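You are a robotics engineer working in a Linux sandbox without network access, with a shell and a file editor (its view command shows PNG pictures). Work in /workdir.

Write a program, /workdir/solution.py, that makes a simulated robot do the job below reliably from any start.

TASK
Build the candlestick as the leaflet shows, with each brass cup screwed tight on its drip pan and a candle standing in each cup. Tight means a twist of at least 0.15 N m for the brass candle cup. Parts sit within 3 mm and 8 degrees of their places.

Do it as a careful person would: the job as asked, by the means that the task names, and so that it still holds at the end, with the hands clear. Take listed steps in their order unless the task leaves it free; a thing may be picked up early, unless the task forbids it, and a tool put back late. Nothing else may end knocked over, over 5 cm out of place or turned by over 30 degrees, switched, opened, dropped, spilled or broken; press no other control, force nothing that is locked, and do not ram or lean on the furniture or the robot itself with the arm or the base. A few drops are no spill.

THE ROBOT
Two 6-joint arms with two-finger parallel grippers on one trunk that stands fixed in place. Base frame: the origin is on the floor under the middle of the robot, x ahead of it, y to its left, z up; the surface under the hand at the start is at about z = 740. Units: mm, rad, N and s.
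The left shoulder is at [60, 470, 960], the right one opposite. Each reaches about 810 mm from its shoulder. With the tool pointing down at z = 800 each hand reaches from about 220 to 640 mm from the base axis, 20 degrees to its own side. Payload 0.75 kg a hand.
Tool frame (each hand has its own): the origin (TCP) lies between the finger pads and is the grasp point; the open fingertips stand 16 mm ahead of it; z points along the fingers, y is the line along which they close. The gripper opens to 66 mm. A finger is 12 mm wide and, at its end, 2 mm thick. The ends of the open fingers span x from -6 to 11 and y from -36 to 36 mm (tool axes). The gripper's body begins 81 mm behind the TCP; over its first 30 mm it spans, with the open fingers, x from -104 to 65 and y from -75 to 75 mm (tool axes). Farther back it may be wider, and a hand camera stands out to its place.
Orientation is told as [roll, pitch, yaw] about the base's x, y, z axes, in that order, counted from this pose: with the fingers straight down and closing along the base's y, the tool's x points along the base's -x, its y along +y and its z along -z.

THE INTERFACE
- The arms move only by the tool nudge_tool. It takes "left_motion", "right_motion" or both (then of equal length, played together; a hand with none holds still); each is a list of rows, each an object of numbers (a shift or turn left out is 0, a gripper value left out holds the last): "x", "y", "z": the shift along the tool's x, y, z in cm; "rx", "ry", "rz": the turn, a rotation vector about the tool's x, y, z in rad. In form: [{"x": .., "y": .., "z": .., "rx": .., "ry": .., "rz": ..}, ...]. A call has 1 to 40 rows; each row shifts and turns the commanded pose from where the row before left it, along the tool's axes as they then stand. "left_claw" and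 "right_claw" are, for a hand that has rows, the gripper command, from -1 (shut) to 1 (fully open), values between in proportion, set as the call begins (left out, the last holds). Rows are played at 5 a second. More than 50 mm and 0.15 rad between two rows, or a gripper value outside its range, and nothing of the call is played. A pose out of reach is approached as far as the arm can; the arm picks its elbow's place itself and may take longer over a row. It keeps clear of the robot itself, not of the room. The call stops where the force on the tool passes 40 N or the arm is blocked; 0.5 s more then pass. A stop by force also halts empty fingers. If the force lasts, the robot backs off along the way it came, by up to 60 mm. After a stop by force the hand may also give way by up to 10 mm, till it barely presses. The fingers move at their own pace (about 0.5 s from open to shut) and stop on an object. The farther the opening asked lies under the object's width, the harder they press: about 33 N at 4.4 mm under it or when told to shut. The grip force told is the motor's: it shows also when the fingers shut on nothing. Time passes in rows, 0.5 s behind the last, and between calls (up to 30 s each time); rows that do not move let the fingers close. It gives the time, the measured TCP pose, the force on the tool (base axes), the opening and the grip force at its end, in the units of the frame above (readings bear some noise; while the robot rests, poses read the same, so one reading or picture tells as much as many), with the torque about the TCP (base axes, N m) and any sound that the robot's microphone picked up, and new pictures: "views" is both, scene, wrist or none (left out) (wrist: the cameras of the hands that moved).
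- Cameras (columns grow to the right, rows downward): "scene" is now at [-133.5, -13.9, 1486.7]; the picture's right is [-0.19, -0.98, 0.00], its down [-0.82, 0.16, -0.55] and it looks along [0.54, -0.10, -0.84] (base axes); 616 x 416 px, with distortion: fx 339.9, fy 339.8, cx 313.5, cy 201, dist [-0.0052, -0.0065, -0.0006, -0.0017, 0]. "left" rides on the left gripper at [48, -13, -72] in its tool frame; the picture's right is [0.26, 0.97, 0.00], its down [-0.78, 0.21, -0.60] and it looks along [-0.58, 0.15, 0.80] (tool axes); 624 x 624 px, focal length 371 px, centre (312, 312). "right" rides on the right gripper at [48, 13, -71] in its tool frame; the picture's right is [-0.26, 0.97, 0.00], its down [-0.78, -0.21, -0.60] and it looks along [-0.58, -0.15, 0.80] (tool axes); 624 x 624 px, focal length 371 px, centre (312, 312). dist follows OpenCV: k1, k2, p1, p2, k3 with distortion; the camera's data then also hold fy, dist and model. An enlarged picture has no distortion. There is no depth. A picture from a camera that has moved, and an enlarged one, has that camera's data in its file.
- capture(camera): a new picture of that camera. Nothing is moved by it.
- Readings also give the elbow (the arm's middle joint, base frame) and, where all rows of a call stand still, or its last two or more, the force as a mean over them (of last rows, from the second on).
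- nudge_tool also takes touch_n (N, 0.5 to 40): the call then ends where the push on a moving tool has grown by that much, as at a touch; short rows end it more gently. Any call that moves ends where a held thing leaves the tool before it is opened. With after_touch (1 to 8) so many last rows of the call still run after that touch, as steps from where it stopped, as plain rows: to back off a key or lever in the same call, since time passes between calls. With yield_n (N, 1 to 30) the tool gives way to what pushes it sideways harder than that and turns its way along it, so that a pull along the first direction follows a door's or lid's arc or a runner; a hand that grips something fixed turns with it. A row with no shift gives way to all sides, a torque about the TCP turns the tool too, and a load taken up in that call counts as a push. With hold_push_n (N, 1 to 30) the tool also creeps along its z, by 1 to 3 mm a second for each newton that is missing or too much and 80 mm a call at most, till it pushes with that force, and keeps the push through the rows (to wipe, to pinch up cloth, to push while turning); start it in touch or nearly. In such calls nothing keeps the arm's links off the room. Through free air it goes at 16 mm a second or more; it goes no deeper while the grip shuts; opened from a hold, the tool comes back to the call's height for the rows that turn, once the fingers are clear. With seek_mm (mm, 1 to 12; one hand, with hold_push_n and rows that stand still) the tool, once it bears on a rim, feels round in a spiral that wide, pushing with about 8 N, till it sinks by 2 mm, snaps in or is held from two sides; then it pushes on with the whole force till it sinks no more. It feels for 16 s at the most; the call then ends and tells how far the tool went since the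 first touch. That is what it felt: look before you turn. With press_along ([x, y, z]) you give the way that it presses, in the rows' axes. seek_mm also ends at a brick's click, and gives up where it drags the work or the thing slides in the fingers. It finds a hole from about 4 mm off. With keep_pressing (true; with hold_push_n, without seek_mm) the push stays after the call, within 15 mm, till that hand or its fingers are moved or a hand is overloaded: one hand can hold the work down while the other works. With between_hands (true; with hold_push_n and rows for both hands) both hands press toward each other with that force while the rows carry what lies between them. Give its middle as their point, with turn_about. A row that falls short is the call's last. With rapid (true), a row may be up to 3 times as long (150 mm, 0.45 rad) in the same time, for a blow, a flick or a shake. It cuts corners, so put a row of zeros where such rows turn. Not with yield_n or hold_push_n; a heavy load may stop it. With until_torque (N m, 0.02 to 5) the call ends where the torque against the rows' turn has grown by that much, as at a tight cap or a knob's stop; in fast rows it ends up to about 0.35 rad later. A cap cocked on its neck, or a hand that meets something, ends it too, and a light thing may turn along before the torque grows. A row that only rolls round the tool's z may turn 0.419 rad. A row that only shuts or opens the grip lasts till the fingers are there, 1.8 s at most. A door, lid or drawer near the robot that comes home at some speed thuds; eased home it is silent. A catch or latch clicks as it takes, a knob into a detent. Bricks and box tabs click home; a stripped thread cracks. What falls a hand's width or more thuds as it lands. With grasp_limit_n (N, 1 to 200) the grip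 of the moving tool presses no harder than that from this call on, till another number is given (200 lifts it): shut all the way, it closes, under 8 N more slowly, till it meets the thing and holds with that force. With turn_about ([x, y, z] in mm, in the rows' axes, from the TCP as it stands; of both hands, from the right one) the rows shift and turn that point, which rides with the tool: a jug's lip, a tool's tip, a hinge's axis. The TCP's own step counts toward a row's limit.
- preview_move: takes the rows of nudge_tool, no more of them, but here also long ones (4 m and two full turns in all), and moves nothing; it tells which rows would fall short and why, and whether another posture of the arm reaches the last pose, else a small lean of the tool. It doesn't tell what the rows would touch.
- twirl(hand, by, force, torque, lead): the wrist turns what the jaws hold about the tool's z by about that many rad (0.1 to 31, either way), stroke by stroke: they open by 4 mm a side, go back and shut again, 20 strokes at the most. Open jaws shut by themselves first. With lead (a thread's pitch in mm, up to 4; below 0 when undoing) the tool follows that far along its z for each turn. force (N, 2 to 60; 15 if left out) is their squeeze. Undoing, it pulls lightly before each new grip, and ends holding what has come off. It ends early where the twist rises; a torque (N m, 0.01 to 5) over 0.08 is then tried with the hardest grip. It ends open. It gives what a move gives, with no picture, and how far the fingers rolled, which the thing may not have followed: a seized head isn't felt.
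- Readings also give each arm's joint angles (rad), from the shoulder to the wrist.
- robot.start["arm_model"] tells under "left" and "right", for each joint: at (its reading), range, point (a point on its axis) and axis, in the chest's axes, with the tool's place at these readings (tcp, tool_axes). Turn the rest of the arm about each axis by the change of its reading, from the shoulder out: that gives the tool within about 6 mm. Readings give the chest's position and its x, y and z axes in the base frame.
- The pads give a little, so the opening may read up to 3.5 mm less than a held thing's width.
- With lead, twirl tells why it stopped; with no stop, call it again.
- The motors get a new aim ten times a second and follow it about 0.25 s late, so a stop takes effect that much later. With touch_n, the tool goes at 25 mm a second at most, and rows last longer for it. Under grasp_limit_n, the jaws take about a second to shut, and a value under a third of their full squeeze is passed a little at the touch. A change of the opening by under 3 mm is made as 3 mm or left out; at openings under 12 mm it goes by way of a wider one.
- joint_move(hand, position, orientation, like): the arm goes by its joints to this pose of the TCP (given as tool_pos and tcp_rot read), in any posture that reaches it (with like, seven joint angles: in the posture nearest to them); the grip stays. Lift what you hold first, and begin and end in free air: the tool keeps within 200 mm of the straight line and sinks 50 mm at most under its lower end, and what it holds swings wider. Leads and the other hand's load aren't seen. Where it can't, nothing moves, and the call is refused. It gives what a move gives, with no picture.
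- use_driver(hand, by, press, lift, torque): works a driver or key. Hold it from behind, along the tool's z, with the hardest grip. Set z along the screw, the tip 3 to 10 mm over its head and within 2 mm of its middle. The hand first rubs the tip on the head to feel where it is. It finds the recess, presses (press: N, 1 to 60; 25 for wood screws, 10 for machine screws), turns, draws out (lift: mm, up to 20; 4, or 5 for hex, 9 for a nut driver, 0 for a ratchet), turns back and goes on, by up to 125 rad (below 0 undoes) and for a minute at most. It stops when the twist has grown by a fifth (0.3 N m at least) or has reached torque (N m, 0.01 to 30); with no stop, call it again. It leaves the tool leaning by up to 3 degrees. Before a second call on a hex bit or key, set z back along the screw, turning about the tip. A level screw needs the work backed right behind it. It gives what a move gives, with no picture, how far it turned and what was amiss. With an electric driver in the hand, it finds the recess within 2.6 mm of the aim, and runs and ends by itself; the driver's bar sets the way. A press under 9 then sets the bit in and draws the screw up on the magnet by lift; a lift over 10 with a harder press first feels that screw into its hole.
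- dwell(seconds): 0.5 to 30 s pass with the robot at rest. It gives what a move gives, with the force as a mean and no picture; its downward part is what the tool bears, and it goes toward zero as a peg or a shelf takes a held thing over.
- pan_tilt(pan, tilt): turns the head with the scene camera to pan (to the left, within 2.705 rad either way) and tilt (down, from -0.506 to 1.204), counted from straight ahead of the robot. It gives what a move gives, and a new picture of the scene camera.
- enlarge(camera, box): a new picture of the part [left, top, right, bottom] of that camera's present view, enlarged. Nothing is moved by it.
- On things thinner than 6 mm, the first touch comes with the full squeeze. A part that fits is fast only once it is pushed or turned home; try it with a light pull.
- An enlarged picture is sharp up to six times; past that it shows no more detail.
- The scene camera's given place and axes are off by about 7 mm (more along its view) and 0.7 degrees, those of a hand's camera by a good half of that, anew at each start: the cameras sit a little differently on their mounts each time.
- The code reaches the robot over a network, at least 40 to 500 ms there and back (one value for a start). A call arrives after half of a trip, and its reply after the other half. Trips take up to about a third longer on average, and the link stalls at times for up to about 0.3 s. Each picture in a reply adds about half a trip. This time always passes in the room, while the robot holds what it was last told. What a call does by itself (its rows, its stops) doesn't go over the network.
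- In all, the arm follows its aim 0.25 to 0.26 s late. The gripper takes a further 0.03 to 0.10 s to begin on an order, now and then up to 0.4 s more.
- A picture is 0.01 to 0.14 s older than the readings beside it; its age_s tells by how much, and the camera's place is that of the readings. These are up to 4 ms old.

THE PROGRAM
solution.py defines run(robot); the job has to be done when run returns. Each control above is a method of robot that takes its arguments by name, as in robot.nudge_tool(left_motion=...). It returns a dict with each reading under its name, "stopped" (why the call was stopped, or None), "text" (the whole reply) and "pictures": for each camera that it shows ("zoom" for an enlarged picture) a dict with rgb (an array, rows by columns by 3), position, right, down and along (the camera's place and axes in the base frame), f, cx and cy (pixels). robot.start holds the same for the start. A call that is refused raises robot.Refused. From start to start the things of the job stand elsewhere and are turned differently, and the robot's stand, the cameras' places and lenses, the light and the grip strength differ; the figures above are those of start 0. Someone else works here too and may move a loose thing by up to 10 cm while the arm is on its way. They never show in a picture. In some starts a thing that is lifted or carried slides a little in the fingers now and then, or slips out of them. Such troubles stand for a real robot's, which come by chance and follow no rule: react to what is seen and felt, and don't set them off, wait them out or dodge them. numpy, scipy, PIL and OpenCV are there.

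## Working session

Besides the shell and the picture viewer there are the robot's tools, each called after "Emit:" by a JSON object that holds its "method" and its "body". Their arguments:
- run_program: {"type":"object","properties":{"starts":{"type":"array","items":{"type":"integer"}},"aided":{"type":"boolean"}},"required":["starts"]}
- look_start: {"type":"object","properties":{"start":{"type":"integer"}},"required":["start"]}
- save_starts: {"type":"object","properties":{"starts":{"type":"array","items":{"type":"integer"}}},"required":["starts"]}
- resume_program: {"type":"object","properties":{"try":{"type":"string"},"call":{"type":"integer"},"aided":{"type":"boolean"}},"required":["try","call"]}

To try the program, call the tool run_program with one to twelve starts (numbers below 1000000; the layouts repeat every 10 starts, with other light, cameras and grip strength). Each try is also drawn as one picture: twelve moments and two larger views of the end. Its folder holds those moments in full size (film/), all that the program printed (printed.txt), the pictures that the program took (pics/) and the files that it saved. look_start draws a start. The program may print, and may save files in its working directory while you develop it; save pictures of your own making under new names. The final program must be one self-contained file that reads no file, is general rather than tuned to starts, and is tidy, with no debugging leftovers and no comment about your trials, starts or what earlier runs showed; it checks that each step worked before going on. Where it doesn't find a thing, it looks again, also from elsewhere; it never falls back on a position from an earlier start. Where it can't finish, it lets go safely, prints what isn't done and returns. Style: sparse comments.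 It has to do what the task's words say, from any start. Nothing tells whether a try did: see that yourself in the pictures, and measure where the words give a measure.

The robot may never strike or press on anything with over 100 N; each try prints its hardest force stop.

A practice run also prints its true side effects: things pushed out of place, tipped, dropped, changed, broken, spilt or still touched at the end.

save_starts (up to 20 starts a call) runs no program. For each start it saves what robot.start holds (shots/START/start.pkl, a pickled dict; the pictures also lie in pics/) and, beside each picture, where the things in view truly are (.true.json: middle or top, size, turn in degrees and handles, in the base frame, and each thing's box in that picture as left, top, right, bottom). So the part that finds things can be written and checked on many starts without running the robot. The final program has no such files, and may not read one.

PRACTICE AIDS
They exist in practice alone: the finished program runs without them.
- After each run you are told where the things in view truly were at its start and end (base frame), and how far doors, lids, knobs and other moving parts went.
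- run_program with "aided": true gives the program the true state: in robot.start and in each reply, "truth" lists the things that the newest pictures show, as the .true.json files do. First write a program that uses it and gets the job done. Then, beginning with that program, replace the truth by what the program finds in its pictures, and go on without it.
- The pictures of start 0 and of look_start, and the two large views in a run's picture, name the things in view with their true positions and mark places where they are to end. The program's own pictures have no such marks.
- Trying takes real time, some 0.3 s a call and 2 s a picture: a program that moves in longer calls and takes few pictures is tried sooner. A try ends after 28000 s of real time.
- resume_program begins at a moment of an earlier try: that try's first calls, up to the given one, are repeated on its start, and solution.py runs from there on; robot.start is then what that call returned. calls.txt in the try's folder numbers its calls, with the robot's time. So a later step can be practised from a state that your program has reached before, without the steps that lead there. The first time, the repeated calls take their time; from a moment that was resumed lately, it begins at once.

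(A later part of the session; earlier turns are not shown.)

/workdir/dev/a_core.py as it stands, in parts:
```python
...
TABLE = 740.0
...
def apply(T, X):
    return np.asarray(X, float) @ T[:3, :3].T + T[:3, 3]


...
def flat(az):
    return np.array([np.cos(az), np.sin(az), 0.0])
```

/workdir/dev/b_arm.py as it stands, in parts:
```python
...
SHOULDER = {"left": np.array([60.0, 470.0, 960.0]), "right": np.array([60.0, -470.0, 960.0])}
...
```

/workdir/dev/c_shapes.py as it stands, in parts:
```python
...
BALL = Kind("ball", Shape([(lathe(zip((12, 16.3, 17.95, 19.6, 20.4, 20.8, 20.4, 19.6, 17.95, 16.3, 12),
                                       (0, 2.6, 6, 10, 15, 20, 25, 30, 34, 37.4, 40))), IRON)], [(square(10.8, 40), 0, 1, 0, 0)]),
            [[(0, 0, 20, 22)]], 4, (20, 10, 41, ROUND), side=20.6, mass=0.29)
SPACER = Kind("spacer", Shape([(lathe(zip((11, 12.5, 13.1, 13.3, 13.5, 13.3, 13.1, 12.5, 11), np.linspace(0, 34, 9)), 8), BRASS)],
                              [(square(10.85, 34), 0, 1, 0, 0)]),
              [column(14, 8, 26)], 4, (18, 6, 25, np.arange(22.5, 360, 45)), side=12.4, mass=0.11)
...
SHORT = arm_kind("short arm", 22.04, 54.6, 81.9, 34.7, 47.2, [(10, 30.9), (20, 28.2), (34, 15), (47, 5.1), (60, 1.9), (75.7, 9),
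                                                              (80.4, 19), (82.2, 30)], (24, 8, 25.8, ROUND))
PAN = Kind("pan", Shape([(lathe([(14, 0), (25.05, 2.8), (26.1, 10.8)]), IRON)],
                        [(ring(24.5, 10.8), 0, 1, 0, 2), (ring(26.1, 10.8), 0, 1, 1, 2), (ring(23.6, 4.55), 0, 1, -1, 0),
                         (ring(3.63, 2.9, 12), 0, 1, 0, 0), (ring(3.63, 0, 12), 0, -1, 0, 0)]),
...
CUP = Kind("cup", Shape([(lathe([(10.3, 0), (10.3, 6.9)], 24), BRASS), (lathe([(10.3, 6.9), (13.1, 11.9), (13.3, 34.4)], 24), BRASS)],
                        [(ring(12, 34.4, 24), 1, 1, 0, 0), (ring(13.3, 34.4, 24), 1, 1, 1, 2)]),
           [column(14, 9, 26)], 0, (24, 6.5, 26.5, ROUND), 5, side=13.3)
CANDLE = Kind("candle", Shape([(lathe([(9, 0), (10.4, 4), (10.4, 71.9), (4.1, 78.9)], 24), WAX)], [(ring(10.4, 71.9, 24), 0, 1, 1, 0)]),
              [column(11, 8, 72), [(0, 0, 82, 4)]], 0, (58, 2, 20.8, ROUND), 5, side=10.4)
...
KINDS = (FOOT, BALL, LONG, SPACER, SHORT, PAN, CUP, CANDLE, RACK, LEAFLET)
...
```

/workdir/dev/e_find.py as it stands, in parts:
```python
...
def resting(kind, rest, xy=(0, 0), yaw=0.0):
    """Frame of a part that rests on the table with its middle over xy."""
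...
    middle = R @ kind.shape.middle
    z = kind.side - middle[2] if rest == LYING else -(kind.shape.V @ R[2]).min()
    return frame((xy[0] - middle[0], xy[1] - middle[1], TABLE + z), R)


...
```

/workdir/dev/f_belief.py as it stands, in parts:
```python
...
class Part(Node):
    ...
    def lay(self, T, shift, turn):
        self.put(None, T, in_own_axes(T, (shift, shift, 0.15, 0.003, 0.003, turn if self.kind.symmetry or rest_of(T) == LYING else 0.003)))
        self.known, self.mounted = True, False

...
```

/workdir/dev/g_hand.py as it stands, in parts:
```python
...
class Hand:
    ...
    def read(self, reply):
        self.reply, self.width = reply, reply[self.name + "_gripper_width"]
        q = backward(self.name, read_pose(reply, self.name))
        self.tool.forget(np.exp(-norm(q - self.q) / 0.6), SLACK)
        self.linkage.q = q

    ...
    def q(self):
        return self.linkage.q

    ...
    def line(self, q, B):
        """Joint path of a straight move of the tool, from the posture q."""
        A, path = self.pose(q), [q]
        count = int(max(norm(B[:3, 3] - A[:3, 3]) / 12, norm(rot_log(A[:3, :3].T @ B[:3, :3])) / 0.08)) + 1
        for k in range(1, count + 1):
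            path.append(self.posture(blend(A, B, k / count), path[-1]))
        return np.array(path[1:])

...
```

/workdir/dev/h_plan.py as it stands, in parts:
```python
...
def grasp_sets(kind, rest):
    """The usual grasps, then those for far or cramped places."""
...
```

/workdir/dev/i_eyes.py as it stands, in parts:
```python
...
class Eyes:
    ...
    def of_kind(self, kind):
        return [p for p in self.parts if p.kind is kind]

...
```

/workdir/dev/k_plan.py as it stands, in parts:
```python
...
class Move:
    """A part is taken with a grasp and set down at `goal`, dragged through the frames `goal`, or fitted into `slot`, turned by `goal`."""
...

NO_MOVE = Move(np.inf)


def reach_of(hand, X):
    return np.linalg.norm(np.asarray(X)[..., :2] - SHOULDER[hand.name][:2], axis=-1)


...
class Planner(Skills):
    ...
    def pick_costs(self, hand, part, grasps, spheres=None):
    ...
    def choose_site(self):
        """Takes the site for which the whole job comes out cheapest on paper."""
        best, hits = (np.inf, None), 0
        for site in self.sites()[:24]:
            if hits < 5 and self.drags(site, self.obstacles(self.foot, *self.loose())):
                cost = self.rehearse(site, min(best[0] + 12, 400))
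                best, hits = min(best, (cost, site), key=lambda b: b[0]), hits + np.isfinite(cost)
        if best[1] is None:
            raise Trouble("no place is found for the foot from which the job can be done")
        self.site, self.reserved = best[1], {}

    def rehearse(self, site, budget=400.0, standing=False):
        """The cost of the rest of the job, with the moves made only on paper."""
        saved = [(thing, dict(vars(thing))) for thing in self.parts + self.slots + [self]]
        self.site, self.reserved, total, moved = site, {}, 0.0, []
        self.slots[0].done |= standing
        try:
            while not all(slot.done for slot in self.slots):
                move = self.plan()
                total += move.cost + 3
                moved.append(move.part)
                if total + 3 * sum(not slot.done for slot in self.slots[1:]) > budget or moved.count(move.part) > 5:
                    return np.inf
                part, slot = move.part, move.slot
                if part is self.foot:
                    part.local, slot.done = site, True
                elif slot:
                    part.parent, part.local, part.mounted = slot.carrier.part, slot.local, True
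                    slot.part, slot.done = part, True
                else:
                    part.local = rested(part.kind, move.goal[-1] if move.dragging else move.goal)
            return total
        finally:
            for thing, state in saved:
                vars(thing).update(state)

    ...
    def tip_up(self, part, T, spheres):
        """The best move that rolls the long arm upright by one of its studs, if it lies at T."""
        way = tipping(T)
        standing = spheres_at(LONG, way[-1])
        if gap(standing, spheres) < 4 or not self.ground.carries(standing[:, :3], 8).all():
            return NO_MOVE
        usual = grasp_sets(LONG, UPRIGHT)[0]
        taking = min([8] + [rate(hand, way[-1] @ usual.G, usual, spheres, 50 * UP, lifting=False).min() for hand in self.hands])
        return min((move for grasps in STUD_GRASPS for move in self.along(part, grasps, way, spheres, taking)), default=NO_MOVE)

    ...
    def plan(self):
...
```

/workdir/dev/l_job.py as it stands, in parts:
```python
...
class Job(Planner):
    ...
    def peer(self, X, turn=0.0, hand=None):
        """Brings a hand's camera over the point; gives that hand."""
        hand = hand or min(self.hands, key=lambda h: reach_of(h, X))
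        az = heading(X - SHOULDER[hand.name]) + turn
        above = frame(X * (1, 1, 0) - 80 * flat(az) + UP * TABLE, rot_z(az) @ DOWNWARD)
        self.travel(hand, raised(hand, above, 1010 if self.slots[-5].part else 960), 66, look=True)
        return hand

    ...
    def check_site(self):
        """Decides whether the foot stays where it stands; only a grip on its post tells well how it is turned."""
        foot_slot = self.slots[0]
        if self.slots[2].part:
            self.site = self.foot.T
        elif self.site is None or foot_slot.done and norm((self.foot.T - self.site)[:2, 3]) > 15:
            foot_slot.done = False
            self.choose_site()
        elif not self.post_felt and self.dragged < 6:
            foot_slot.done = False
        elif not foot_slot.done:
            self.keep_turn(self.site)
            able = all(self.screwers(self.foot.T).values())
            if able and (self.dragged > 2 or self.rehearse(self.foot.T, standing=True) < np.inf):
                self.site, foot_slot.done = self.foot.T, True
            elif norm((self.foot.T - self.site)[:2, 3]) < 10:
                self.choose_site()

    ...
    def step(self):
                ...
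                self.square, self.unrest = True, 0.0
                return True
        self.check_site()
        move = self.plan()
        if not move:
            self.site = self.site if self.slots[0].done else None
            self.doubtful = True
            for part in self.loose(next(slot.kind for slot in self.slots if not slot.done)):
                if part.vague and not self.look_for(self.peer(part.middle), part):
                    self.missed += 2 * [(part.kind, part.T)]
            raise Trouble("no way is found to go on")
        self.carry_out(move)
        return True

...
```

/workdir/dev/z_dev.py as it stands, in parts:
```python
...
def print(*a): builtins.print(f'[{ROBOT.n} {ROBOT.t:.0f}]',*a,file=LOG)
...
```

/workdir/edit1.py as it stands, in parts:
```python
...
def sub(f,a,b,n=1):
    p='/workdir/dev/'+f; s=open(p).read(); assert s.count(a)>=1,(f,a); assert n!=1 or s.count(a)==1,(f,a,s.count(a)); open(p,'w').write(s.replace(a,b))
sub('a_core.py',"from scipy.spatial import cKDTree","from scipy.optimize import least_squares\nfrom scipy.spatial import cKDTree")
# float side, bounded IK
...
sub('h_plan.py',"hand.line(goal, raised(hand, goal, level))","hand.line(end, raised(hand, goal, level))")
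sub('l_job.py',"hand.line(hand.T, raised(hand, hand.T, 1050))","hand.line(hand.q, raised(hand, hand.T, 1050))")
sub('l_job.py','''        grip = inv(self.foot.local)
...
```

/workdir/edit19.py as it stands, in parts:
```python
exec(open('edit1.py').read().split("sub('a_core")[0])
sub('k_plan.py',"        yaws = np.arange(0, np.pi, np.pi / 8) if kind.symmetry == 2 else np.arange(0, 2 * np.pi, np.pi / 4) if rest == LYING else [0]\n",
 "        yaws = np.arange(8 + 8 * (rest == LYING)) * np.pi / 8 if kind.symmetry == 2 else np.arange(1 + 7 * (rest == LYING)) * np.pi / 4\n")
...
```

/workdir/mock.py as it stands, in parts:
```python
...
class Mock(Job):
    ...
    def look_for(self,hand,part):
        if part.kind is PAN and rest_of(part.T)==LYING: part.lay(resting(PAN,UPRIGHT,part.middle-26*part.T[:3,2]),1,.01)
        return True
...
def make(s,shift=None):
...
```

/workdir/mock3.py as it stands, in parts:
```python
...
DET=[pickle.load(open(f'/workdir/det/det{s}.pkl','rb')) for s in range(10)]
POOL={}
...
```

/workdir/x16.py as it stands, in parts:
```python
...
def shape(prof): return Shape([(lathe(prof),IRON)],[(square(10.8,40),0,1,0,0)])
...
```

View /workdir/m.png

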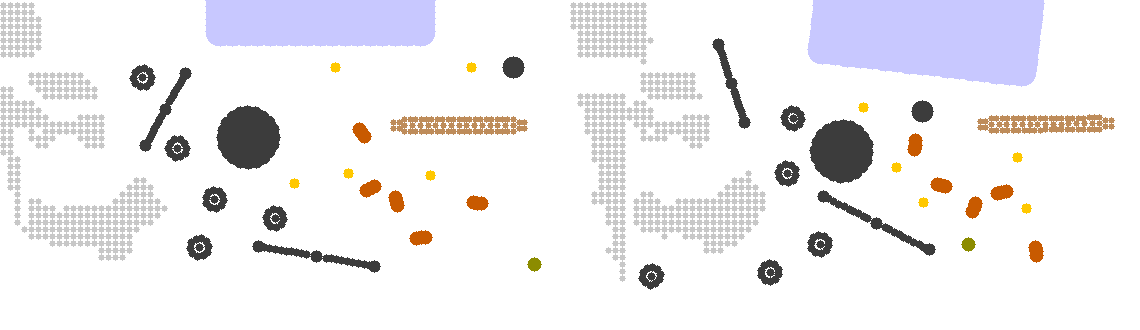

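```bash
cd /workdir && cat > t65.py <<'EOF'
__name__='x'
exec(open('mock3.py').read())
job=make(0); h=job.hands[1]; far=np.array([[2000.,0,0,1]])
for kind,rest in ((CANDLE,0),(BALL,0),(SPACER,0),(SHORT,0),(PAN,0),(CUP,1),(CUP,0)):
    p=job.of_kind(kind)[0]; emp=sorted(round(min(reach_of(g,apply(T,kind.shape.middle)) for g in job.hands)) for T in POOL[kind.name])[-5:]
    out=[]
    for yaw in ((0,.4,.8,1.2,1.6,2.0,2.4,2.8) if kind.symmetry or rest else (0,)):
        lim=0
        for r in range(600,800,5):
            p.lay(resting(kind,rest,SHOULDER['right']+r*flat(.4),.4+yaw),1,.01)
            if any(np.isfinite(job.pick_costs(h,p,g,far)).any() for g in grasp_sets(kind,rest)): lim=r
        out.append(lim)
    print(kind.name,rest,'empirical',emp,'limit',out)
EOF
python3 t65.py; cat dev/b_arm.py | sed -n 1,72p
```

```text
candle 0 empirical [696, 702, 721, 729, 743] limit [755]
ball 0 empirical [608, 626, 649, 655, 705] limit [735, 735, 735, 735, 735, 740, 740, 740]
spacer 0 empirical [538, 538, 676, 696, 704] limit [730, 735, 730, 735, 735, 735, 735, 735]
short arm 0 empirical [639, 644, 658, 689, 736] limit [745, 745, 745, 745, 750, 750, 750, 750]
pan 0 empirical [587, 615, 621, 632, 634] limit [735]
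cup 1 empirical [596, 611, 630, 651, 656] limit [730, 715, 680, 720, 730, 715, 680, 720]
cup 0 empirical [596, 611, 630, 651, 656] limit [740]

# ---------------------------------------------------------------- kinematics

SHOULDER = {"left": np.array([60.0, 470.0, 960.0]), "right": np.array([60.0, -470.0, 960.0])}
UPPER, FORE, WRIST = 305.9, 300.0, 200.0
ELBOW_OFFSET = 0.1974
DOWNWARD = np.diag([-1.0, 1.0, -1.0])
FLANGE = rot_y(np.pi / 2)
LOWEST = np.array([-2.6, -2.9, 0.22, -2.5, 0.22, -2.9])
HIGHEST = np.array([2.6, -0.17, 2.75, 2.5, 2.1, 2.9])
STRETCH = np.array([0.09, 0.005, 0.09, 0.09, 0.09, 0.09])
STRENGTH, STRAIN_PER_MM = 1.1, 0.0014


def turns(axis, angles):
    """Rotation matrices about one coordinate axis, for an array of angles."""
    i, j = (axis + 1) % 3, (axis + 2) % 3
    R = np.zeros(np.shape(angles) + (3, 3))
    R[..., axis, axis] = 1
    R[..., i, i] = R[..., j, j] = np.cos(angles)
    R[..., j, i] = np.sin(angles)
    R[..., i, j] = -R[..., j, i]
    return R


def frames(p, R):
    T = np.zeros(np.broadcast_shapes(np.shape(p)[:-1], np.shape(R)[:-2]) + (4, 4))
    T[..., :3, :3], T[..., :3, 3], T[..., 3, 3] = R, p, 1
    return T


def links(hand, q):
    """Elbow, wrist centre and tool frame for joint angles (swing, upper arm, elbow, roll, pitch, roll)."""
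    swing = turns(2, q[..., 0])
    elbow = SHOULDER[hand] + UPPER * (swing @ turns(1, q[..., 1]))[..., 0]
    fore = swing @ turns(1, q[..., 1] + q[..., 2])
    wrist = elbow + FORE * fore[..., 0]
    R = fore @ turns(0, q[..., 3]) @ turns(1, q[..., 4]) @ turns(0, q[..., 5]) @ FLANGE
    return elbow, wrist, frames(wrist + WRIST * R[..., 2], R)


def forward(hand, q):
    return links(hand, q)[2]


def backward(hand, T):
    """Joint angles for tool frames; out of reach the elbow comes out straight."""
    w = T[..., :3, 3] - WRIST * T[..., :3, 2] - SHOULDER[hand]
    far = np.linalg.norm(w, axis=-1)
    d = np.clip(far, 50, UPPER + FORE - 1e-3)
    swing = np.arctan2(w[..., 1], w[..., 0])
    upper = -np.arcsin(w[..., 2] / far) - np.arccos((UPPER ** 2 + d ** 2 - FORE ** 2) / (2 * UPPER * d))
    bend = np.arccos((d ** 2 - UPPER ** 2 - FORE ** 2) / (2 * UPPER * FORE))
    M = turns(1, -upper - bend) @ turns(2, -swing) @ T[..., :3, :3] @ FLANGE.T
    return np.stack([swing, upper, bend, np.arctan2(M[..., 1, 0], -M[..., 2, 0]),
                     np.arccos(np.clip(M[..., 0, 0], -1, 1)), np.arctan2(M[..., 0, 1], M[..., 0, 2])], -1)


def leeway(q):
    """Distance to the nearest joint limit; below zero the posture is not used."""
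    return np.minimum(q - LOWEST, HIGHEST - q).min(-1)


def strain(q, mass):
    """The moment of the arm and its load on the shoulder, in kg m."""
    fore = q[..., 1] + q[..., 2]
    outward = np.cos(fore) * np.cos(q[..., 4]) - np.sin(fore) * np.sin(q[..., 4]) * np.cos(q[..., 3])
    return (0.601 + 0.306 * mass) * np.cos(q[..., 1]) + (0.353 + 0.3 * mass) * np.cos(fore) + (0.058 + 0.205 * mass) * outward


def read_pose(reply, hand):
    return frame(reply[hand + "_tool_pos"], Rotation.from_euler("xyz", reply[hand + "_tcp_rot"]).as_matrix() @ DOWNWARD)
```

```bash
cd /workdir && cat > t66.py <<'EOF'
__name__='x'
exec(open('mock3.py').read())
import json,glob
img=np.full((620,1200,3),255,np.uint8); P=lambda s:(int(600-s[1]),int(830-s[0]))
col={'candle':(0,190,255),'cup':(0,90,200),'spacer':(0,140,140),'ball':(0,0,0),'short arm':(255,0,0),'long arm':(255,0,255),'pan':(130,130,130),'foot':(0,160,0),'rack':(90,140,190)}
for h in SHOULDER.values():
    for r in (700,750,800): cv2.circle(img,P(h),r,(220,220,220),1)
for k,det in enumerate(DET):
    for n,T in det:
        kind=[q for q in KINDS if q.name==n][0]; X=apply(T,kind.shape.middle)
        if n in col: cv2.circle(img,P(X),6,col[n],-1); cv2.putText(img,str(k),(P(X)[0]+6,P(X)[1]),0,.35,(0,0,0))
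for k in range(10):
    job=make(k); S=job.parts[-1].spheres; low=S[S[:,2]<TABLE+40]; a=low[low[:,1].argmin()]; b=low[low[:,1].argmax()]
    d=np.array([low[:,3].mean(),0,0,0]); cv2.line(img,P(a-d),P(b-d),(255,180,180),1)
cv2.imwrite('m.png',img)
EOF
python3 t66.py
```

```text
(no output)
```

View /workdir/m.png

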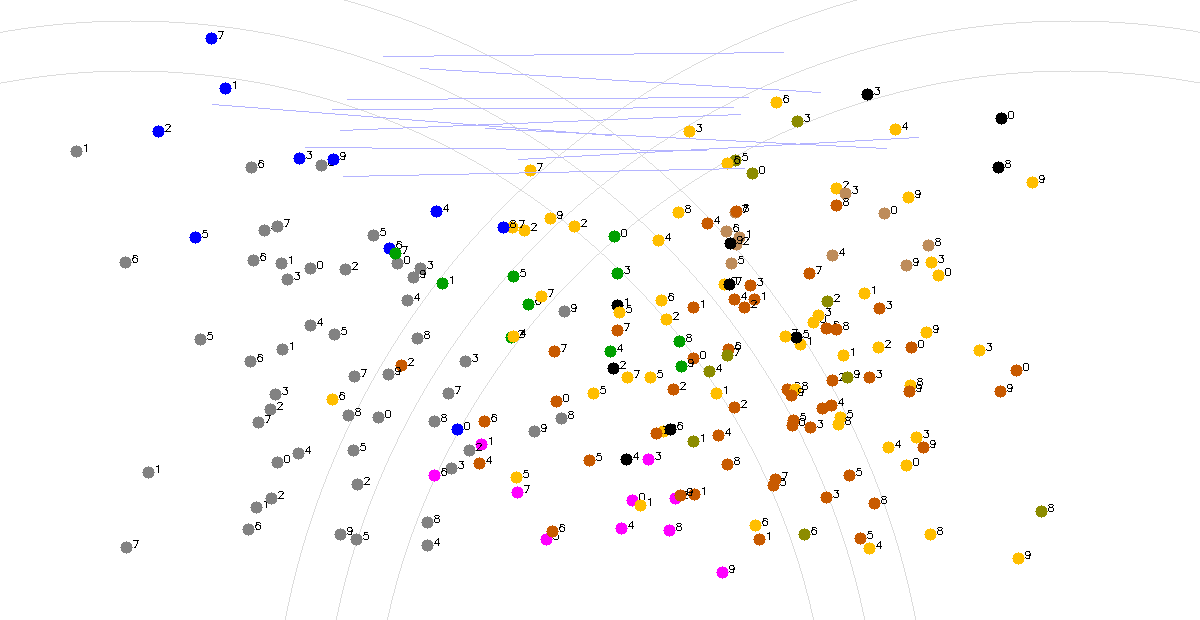

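```bash
cd /workdir && cat > edit20.py <<'EOF'
exec(open('edit1.py').read().split("sub('a_core")[0])
sub('k_plan.py','NO_MOVE = Move(np.inf)\n','NO_MOVE = Move(np.inf)\nDEAD_END = 1000.0\n')
sub('k_plan.py','''        """Takes the site for which the whole job comes out cheapest on paper."""''',
'''        """Takes the site for which the whole job comes out cheapest on paper; failing that twice, the one that gets farthest."""''')
sub('k_plan.py','''hits + np.isfinite(cost)
        if best[1] is None:
''','''hits + (cost < DEAD_END)
        if best[1] is None or best[0] >= DEAD_END and not self.unrest:
''')
sub('k_plan.py','''                move = self.plan()
                total += move.cost + 3
                moved.append(move.part)
                if total + 3 * sum(not slot.done for slot in self.slots[1:]) > budget or moved.count(move.part) > 5:
                    return np.inf
''','''                move, undone = self.plan(), sum(not slot.done for slot in self.slots[1:])
                moved.append(move.part)
                if not move or moved.count(move.part) > 5:
                    return DEAD_END + 50 * undone + total if self.slots[0].done else np.inf
                total += move.cost + 3
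                if total + 3 * undone > budget:
                    return np.inf
''')
sub('l_job.py',"standing=True) < np.inf)","standing=True) < DEAD_END)")
sub('l_job.py','''                if part.vague and not self.look_for(self.peer(part.middle), part):
''','''                if (part.vague or self.unrest < 2) and not self.look_for(self.peer(part.middle), part):
''')
EOF
python3 edit20.py && python3 build.py final && cat dev/a_core.py dev/c_shapes.py && sed -n 1,60p dev/e_find.py
```

```text
2690 lines
"""Builds the candlestick: foot, ball, long arm, spacer, short arm, pans, cups, candles."""
from collections import namedtuple
from contextlib import suppress
from functools import lru_cache

import cv2
import numpy as np
from scipy.interpolate import CubicSpline
from scipy.optimize import least_squares
from scipy.spatial import cKDTree
from scipy.spatial.transform import Rotation

TABLE = 740.0
UP = np.array([0.0, 0.0, 1.0])
HANDS = ("left", "right")


# ---------------------------------------------------------------- geometry

def rot_x(a):
    c, s = np.cos(a), np.sin(a)
    return np.array([[1, 0, 0], [0, c, -s], [0, s, c]])


def rot_y(a):
    c, s = np.cos(a), np.sin(a)
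    return np.array([[c, 0, s], [0, 1, 0], [-s, 0, c]])


def rot_z(a):
    c, s = np.cos(a), np.sin(a)
    return np.array([[c, -s, 0], [s, c, 0], [0, 0, 1]])


def rot_exp(w):
    return cv2.Rodrigues(np.asarray(w, float))[0]


def rot_log(R):
    return Rotation.from_matrix(R).as_rotvec()


def frame(p=(0, 0, 0), R=None):
    T = np.eye(4)
    T[:3, 3] = p
    if R is not None:
        T[:3, :3] = R
    return T


def inv(T):
    return frame(-T[:3, :3].T @ T[:3, 3], T[:3, :3].T)


def apply(T, X):
    return np.asarray(X, float) @ T[:3, :3].T + T[:3, 3]


def twist(v):
    return frame(v[:3], rot_exp(v[3:]))


def untwist(T):
    return np.r_[T[:3, 3], rot_log(T[:3, :3])]


def shifted(T, d):
    return frame(T[:3, 3] + d, T[:3, :3])


def blend(A, B, s):
    w = rot_log(A[:3, :3].T @ B[:3, :3])
    return frame(A[:3, 3] + s * (B[:3, 3] - A[:3, 3]), A[:3, :3] @ rot_exp(s * w))


def norm(v):
    return float(np.linalg.norm(v))


def unit(v):
    return np.asarray(v, float) / max(norm(v), 1e-9)


def wrap(a, period=2 * np.pi):
    return (a + period / 2) % period - period / 2


def heading(v):
    return float(np.arctan2(v[1], v[0]))


def flat(az):
    return np.array([np.cos(az), np.sin(az), 0.0])


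# ---------------------------------------------------------------- shapes of the parts

IRON, BRASS, WAX, STEEL, BLACK, LINE = range(6)


def ring(r, z, n=32, x=0.0, phase=0.0):
    a = phase + np.arange(n) * 2 * np.pi / n
    return np.stack([x + r * np.cos(a), r * np.sin(a), np.full(n, float(z))], 1)


def square(side, z):
    return ring(side / np.sqrt(2), z, 4, phase=np.pi / 4)


def lathe(profile, n=32, x=0.0):
    return np.vstack([ring(r, z, n, x) for r, z in profile])


def grid(xs, ys, zs):
    return np.array([(x, y, z) for x in xs for y in ys for z in zs], float)


def balls(centres, r):
    return np.c_[centres, np.full(len(centres), float(r))]


def column(r, low, high, x=0.0):
    return balls([(x, 0, z) for z in np.linspace(low, high, int((high - low) / r) + 2)], r)


class Shape:
    """Convex pieces (points, stuff) and inner outlines (points, piece, side they show on, near or far half, pixels per mm needed)."""

    def __init__(self, pieces, loops=(), roughness=0.1):
        self.V = np.vstack([p[0] for p in list(pieces) + list(loops)])
        ends = np.cumsum([0] + [len(p[0]) for p in list(pieces) + list(loops)])
        spans = list(zip(ends[:-1], ends[1:]))
        self.pieces = [(a, b, p[1]) for (a, b), p in zip(spans, pieces)]
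        self.loops = [(a, b) + tuple(p[1:]) for (a, b), p in zip(spans[len(pieces):], loops)]
        self.middle = (self.V.min(0) + self.V.max(0)) / 2
        self.radius = float(np.linalg.norm(self.V - self.middle, axis=1).max())
        self.stuff, self.roughness = pieces[0][1], roughness


class Kind:
    """A kind of part: its shape, spheres that cover it, its turn symmetry (0: round) and where the fingers take it.

    grip is (height on the axis, how far ahead of the TCP that point lies, width, turns of the closing line in degrees).
    When it lies, its middle is `side` above the table and its axis rises by `slope`.
    """

    def __init__(self, name, shape, spheres, symmetry, grip, count=1, side=None, slope=0.0, mass=0.03):
        self.name, self.shape, self.spheres, self.symmetry = name, shape, np.vstack(spheres), symmetry
        self.grip, self.count, self.side, self.slope, self.mass = grip, count, side, slope, mass
        self.height = float(shape.V[:, 2].max())


def stud(top, length, x=0.0):
    return lathe([(2.89, top - length), (2.89, top - 1.0), (2.09, top)], 12, x), STEEL


def arm_kind(name, low, high, reach, seat, top, path, grip):
    """The origin is under the hub; the path is the middle line of one strap."""
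    pieces = [(lathe([(10.5, 0), (12.9, 2.36), (12.9, high - low - 1.6), (11.3, high - low)], 24), IRON)]
    path = np.array(path) - [0, low]
    k = np.r_[0, np.cumsum(np.linalg.norm(np.diff(path, axis=0), axis=1) ** 0.5)]
    line = CubicSpline(k, path, bc_type="natural")(np.linspace(0, k[-1], 13))
    along = np.gradient(line, axis=0, edge_order=2)
    across = along[:, ::-1] * [-1, 1] / np.linalg.norm(along, axis=1)[:, None]
    seat, top = seat - low, top - low
    spheres = [column(13.5, 7, high - low - 7)]
    for s in (1, -1):
        cuts = [[[s * q[0], y, q[1]] for q in (p + 2.24 * n, p - 2.24 * n) for y in (-7.8, 7.8)] for p, n in zip(line, across)]
        pieces += [(np.array(a + b), IRON) for a, b in zip(cuts, cuts[1:])]
        pieces += [(lathe([(7.8, seat - 7.1), (11.9, seat - 3.1), (11.9, seat)], 24, s * reach), IRON), stud(top, top - seat, s * reach)]
        spheres += [balls(np.c_[s * line[1:, 0], np.zeros(12), line[1:, 1]], 8.5),
                    [(s * reach, 0, seat - 5, 12), (s * reach, 0, top - 5, 5)]]
    kind = Kind(name, Shape(pieces, [(square(10.84, high - low), 0, 1, 0, 0)]), spheres, 2, grip, mass=0.29)
    kind.slope = 4.3 / (low + 2.36)
    kind.side = 12.9 + (kind.shape.middle[2] - 2.36) * kind.slope
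    kind.reach, kind.seat, kind.hub, kind.stud = reach, seat, high - low, top - seat
    return kind


ROUND = range(0, 360, 15)
POST_TOP, POST_SQUARE, POST_BASE, POST_SIDE = 157.4, 138.0, 22.0, 9.63
FOOT = Kind("foot", Shape([(lathe([(63.2, 0), (62.7, 6.9), (45, 14.0), (25, 19.9), (12, POST_BASE)], 48), IRON),
                           (np.vstack([square(POST_SIDE, POST_BASE), square(POST_SIDE, POST_SQUARE), square(5.62, 143.1)]), IRON),
                           stud(POST_TOP, 14.3)]),
            [balls(ring(50, -2, 20), 14.5), balls(ring(28, -2, 8), 22), [(0, 0, 0, 24)], column(7, 26, 151)],
            4, (70, 0, 9.6, range(0, 360, 90)))
BALL = Kind("ball", Shape([(lathe(zip((12, 16.3, 17.95, 19.6, 20.4, 20.8, 20.4, 19.6, 17.95, 16.3, 12),
                                       (0, 2.6, 6, 10, 15, 20, 25, 30, 34, 37.4, 40))), IRON)], [(square(10.8, 40), 0, 1, 0, 0)]),
            [[(0, 0, 20, 22)]], 4, (20, 10, 41, ROUND), side=20.6, mass=0.29)
SPACER = Kind("spacer", Shape([(lathe(zip((11, 12.5, 13.1, 13.3, 13.5, 13.3, 13.1, 12.5, 11), np.linspace(0, 34, 9)), 8), BRASS)],
                              [(square(10.85, 34), 0, 1, 0, 0)]),
              [column(14, 8, 26)], 4, (18, 6, 25, np.arange(22.5, 360, 45)), side=12.4, mass=0.11)
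LONG = arm_kind("long arm", 30.04, 46.6, 117.9, 44.55, 57.4, [(10, 38.6), (25, 36), (45, 21.6), (65, 7.5), (85, 2.7), (105.3, 9),
                                                              (114.7, 22), (118, 39)], (8.5, 9, 25.8, (0, 180)))
SHORT = arm_kind("short arm", 22.04, 54.6, 81.9, 34.7, 47.2, [(10, 30.9), (20, 28.2), (34, 15), (47, 5.1), (60, 1.9), (75.7, 9),
                                                              (80.4, 19), (82.2, 30)], (24, 8, 25.8, ROUND))
PAN = Kind("pan", Shape([(lathe([(14, 0), (25.05, 2.8), (26.1, 10.8)]), IRON)],
                        [(ring(24.5, 10.8), 0, 1, 0, 2), (ring(26.1, 10.8), 0, 1, 1, 2), (ring(23.6, 4.55), 0, 1, -1, 0),
                         (ring(3.63, 2.9, 12), 0, 1, 0, 0), (ring(3.63, 0, 12), 0, -1, 0, 0)]),
           [balls(ring(18, 5, 10), 9), [(0, 0, 2, 9)]], 0, (8, 11.5, 52, ROUND), 5, side=25.1, slope=0.2)
CUP = Kind("cup", Shape([(lathe([(10.3, 0), (10.3, 6.9)], 24), BRASS), (lathe([(10.3, 6.9), (13.1, 11.9), (13.3, 34.4)], 24), BRASS)],
                        [(ring(12, 34.4, 24), 1, 1, 0, 0), (ring(13.3, 34.4, 24), 1, 1, 1, 2)]),
           [column(14, 9, 26)], 0, (24, 6.5, 26.5, ROUND), 5, side=13.3)
CANDLE = Kind("candle", Shape([(lathe([(9, 0), (10.4, 4), (10.4, 71.9), (4.1, 78.9)], 24), WAX)], [(ring(10.4, 71.9, 24), 0, 1, 1, 0)]),
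              [column(11, 8, 72), [(0, 0, 82, 4)]], 0, (58, 2, 20.8, ROUND), 5, side=10.4)
RACK = Kind("rack", Shape([(grid(np.clip((x - 24, x + 24), -114.5, 114.5), (-17.8, 17.8), (0, 20)), WAX) for x in range(-96, 97, 48)]
                          + [(grid((s * 114.5, s * 136.5), (-12, 12), (0, 3)), IRON) for s in (1, -1)],
                          [(ring(11.2, 20, 16, 48 * (k - 2)), k, 1, 0, 0) for k in range(5)], roughness=1.2),
            [balls(grid(np.linspace(-108.5, 108.5, 21), (-11.8, 11.8), (5, 14)), 6), balls(grid(np.linspace(-108.5, 108.5, 15), [0], [14]), 6),
             balls(grid((-131, -120, 120, 131), (-6, 6), [-1]), 7)], 2, None)
LEAFLET = Kind("leaflet", Shape([(grid((0, 2), (-210, 210), (1, 297)) @ rot_y(np.pi / 6).T, STEEL)], roughness=2.0),
               [balls(grid([27], range(-200, 201, 25), range(10, 290, 25)) @ rot_y(np.pi / 6).T, 30)], 1, None)
KINDS = (FOOT, BALL, LONG, SPACER, SHORT, PAN, CUP, CANDLE, RACK, LEAFLET)


def section(z, back, front, inner, outer):
    return [[x, y, z] for x in (back, front) for y in (inner, outer)]


def jaws(width, *sections):
    return Shape([(np.array(sum(piece, [])) * [1, s, 1] + [0, s * width / 2, 0], BLACK) for s in (1, -1) for piece in sections])


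def blades(width):
    return jaws(width, (section(16, -5, 5, -0.05, 1.5), [[-23.7, 4.9, -38], [14.8, 4.9, -38], [16.3, 23.5, -38], [-23.7, 23.5, -38]]))


def roots(width):
    return jaws(width, (section(-36, -23, 15, 4.5, 24), section(-40, -24.5, 18, 4.5, 27), section(-47, -26.5, 21, 4.5, 30),
                        section(-54, -29, 21, 5, 31), section(-60, -31, 17, 5, 32)),
                (section(-60, -31, 17, 5, 32), section(-78, -31, 15, 5, 32)))

# ---------------------------------------------------------------- finding parts on the table

BENCH = np.array([[190.0, -520.0], [830.0, 620.0]])
UPRIGHT, LYING, UPSIDE_DOWN = range(3)


def on_bench(X, rim=0.0):
    return ((X[..., :2] > BENCH[0] + rim) & (X[..., :2] < BENCH[1] - rim)).all(-1)


def resting(kind, rest, xy=(0, 0), yaw=0.0):
    """Frame of a part that rests on the table with its middle over xy."""
    R = rot_z(yaw) @ (np.eye(3), rot_x(kind.slope - np.pi / 2), rot_x(np.pi))[rest]
    middle = R @ kind.shape.middle
    z = kind.side - middle[2] if rest == LYING else -(kind.shape.V @ R[2]).min()
    return frame((xy[0] - middle[0], xy[1] - middle[1], TABLE + z), R)


def rest_of(T):
    return UPRIGHT if T[2, 2] > 0.7 else UPSIDE_DOWN if T[2, 2] < -0.7 else LYING


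def rests_of(kind, anyhow):
    if not anyhow:
        return [LYING if kind is CUP else UPRIGHT]
    return [UPRIGHT] + [LYING] * bool(kind.side and kind is not PAN) + [UPSIDE_DOWN] * (kind in (PAN, CUP))


def yaw_of(T):
    return heading(T[:3, 2]) - np.pi / 2 if rest_of(T) == LYING else heading(T[:3, 0])


def rested(kind, T):
    return resting(kind, rest_of(T), apply(T, kind.shape.middle), yaw_of(T))


def in_own_axes(T, sigmas):
    """Covariance of a small move of T, given sigmas along and about the axes that T is told in."""
    R = np.kron(np.eye(2), T[:3, :3])
    return R.T @ np.diag(np.square(sigmas)) @ R


class Colours:
    """Maps of how dark, how yellow and how much like the bare table each pixel is."""

    def __init__(self, view):
        rgb = cv2.GaussianBlur(view.rgb, (0, 0), 0.8).astype(np.float32)
        light, yellow, red = cv2.split(cv2.transform(rgb, np.float32([[0.33, 0.42, 0.25], [0.6, 0.4, -1], [1, -1, 0]])))
        yellow, red = yellow / (light + 10), red / (light + 10)
        uv = np.stack(np.meshgrid(np.arange(0, view.w, 6), np.arange(0, view.h, 6)), -1)
        top = on_bench(view.on_plane(uv, TABLE), 70) & (view.ray(uv)[..., 2] < 0) & (light[::6, ::6] > 45)
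        level, tint, flush = np.log(light[::6, ::6] + 1), yellow[::6, ::6], red[::6, ::6]
        top |= top.sum() < 50
        grey = top & (tint < np.percentile(tint[top], 40) + 0.08)
        x, y = uv[..., 0] / view.w - 0.5, uv[..., 1] / view.h - 0.5
        terms = np.stack([x * 0 + 1, x, y, x * x, x * y, y * y], -1)
        base = np.full(level.shape, np.percentile(level[grey], 60))
        for band in (0.3, 0.22, 0.16):
            use = grey & (np.abs(level - base) < band)
```

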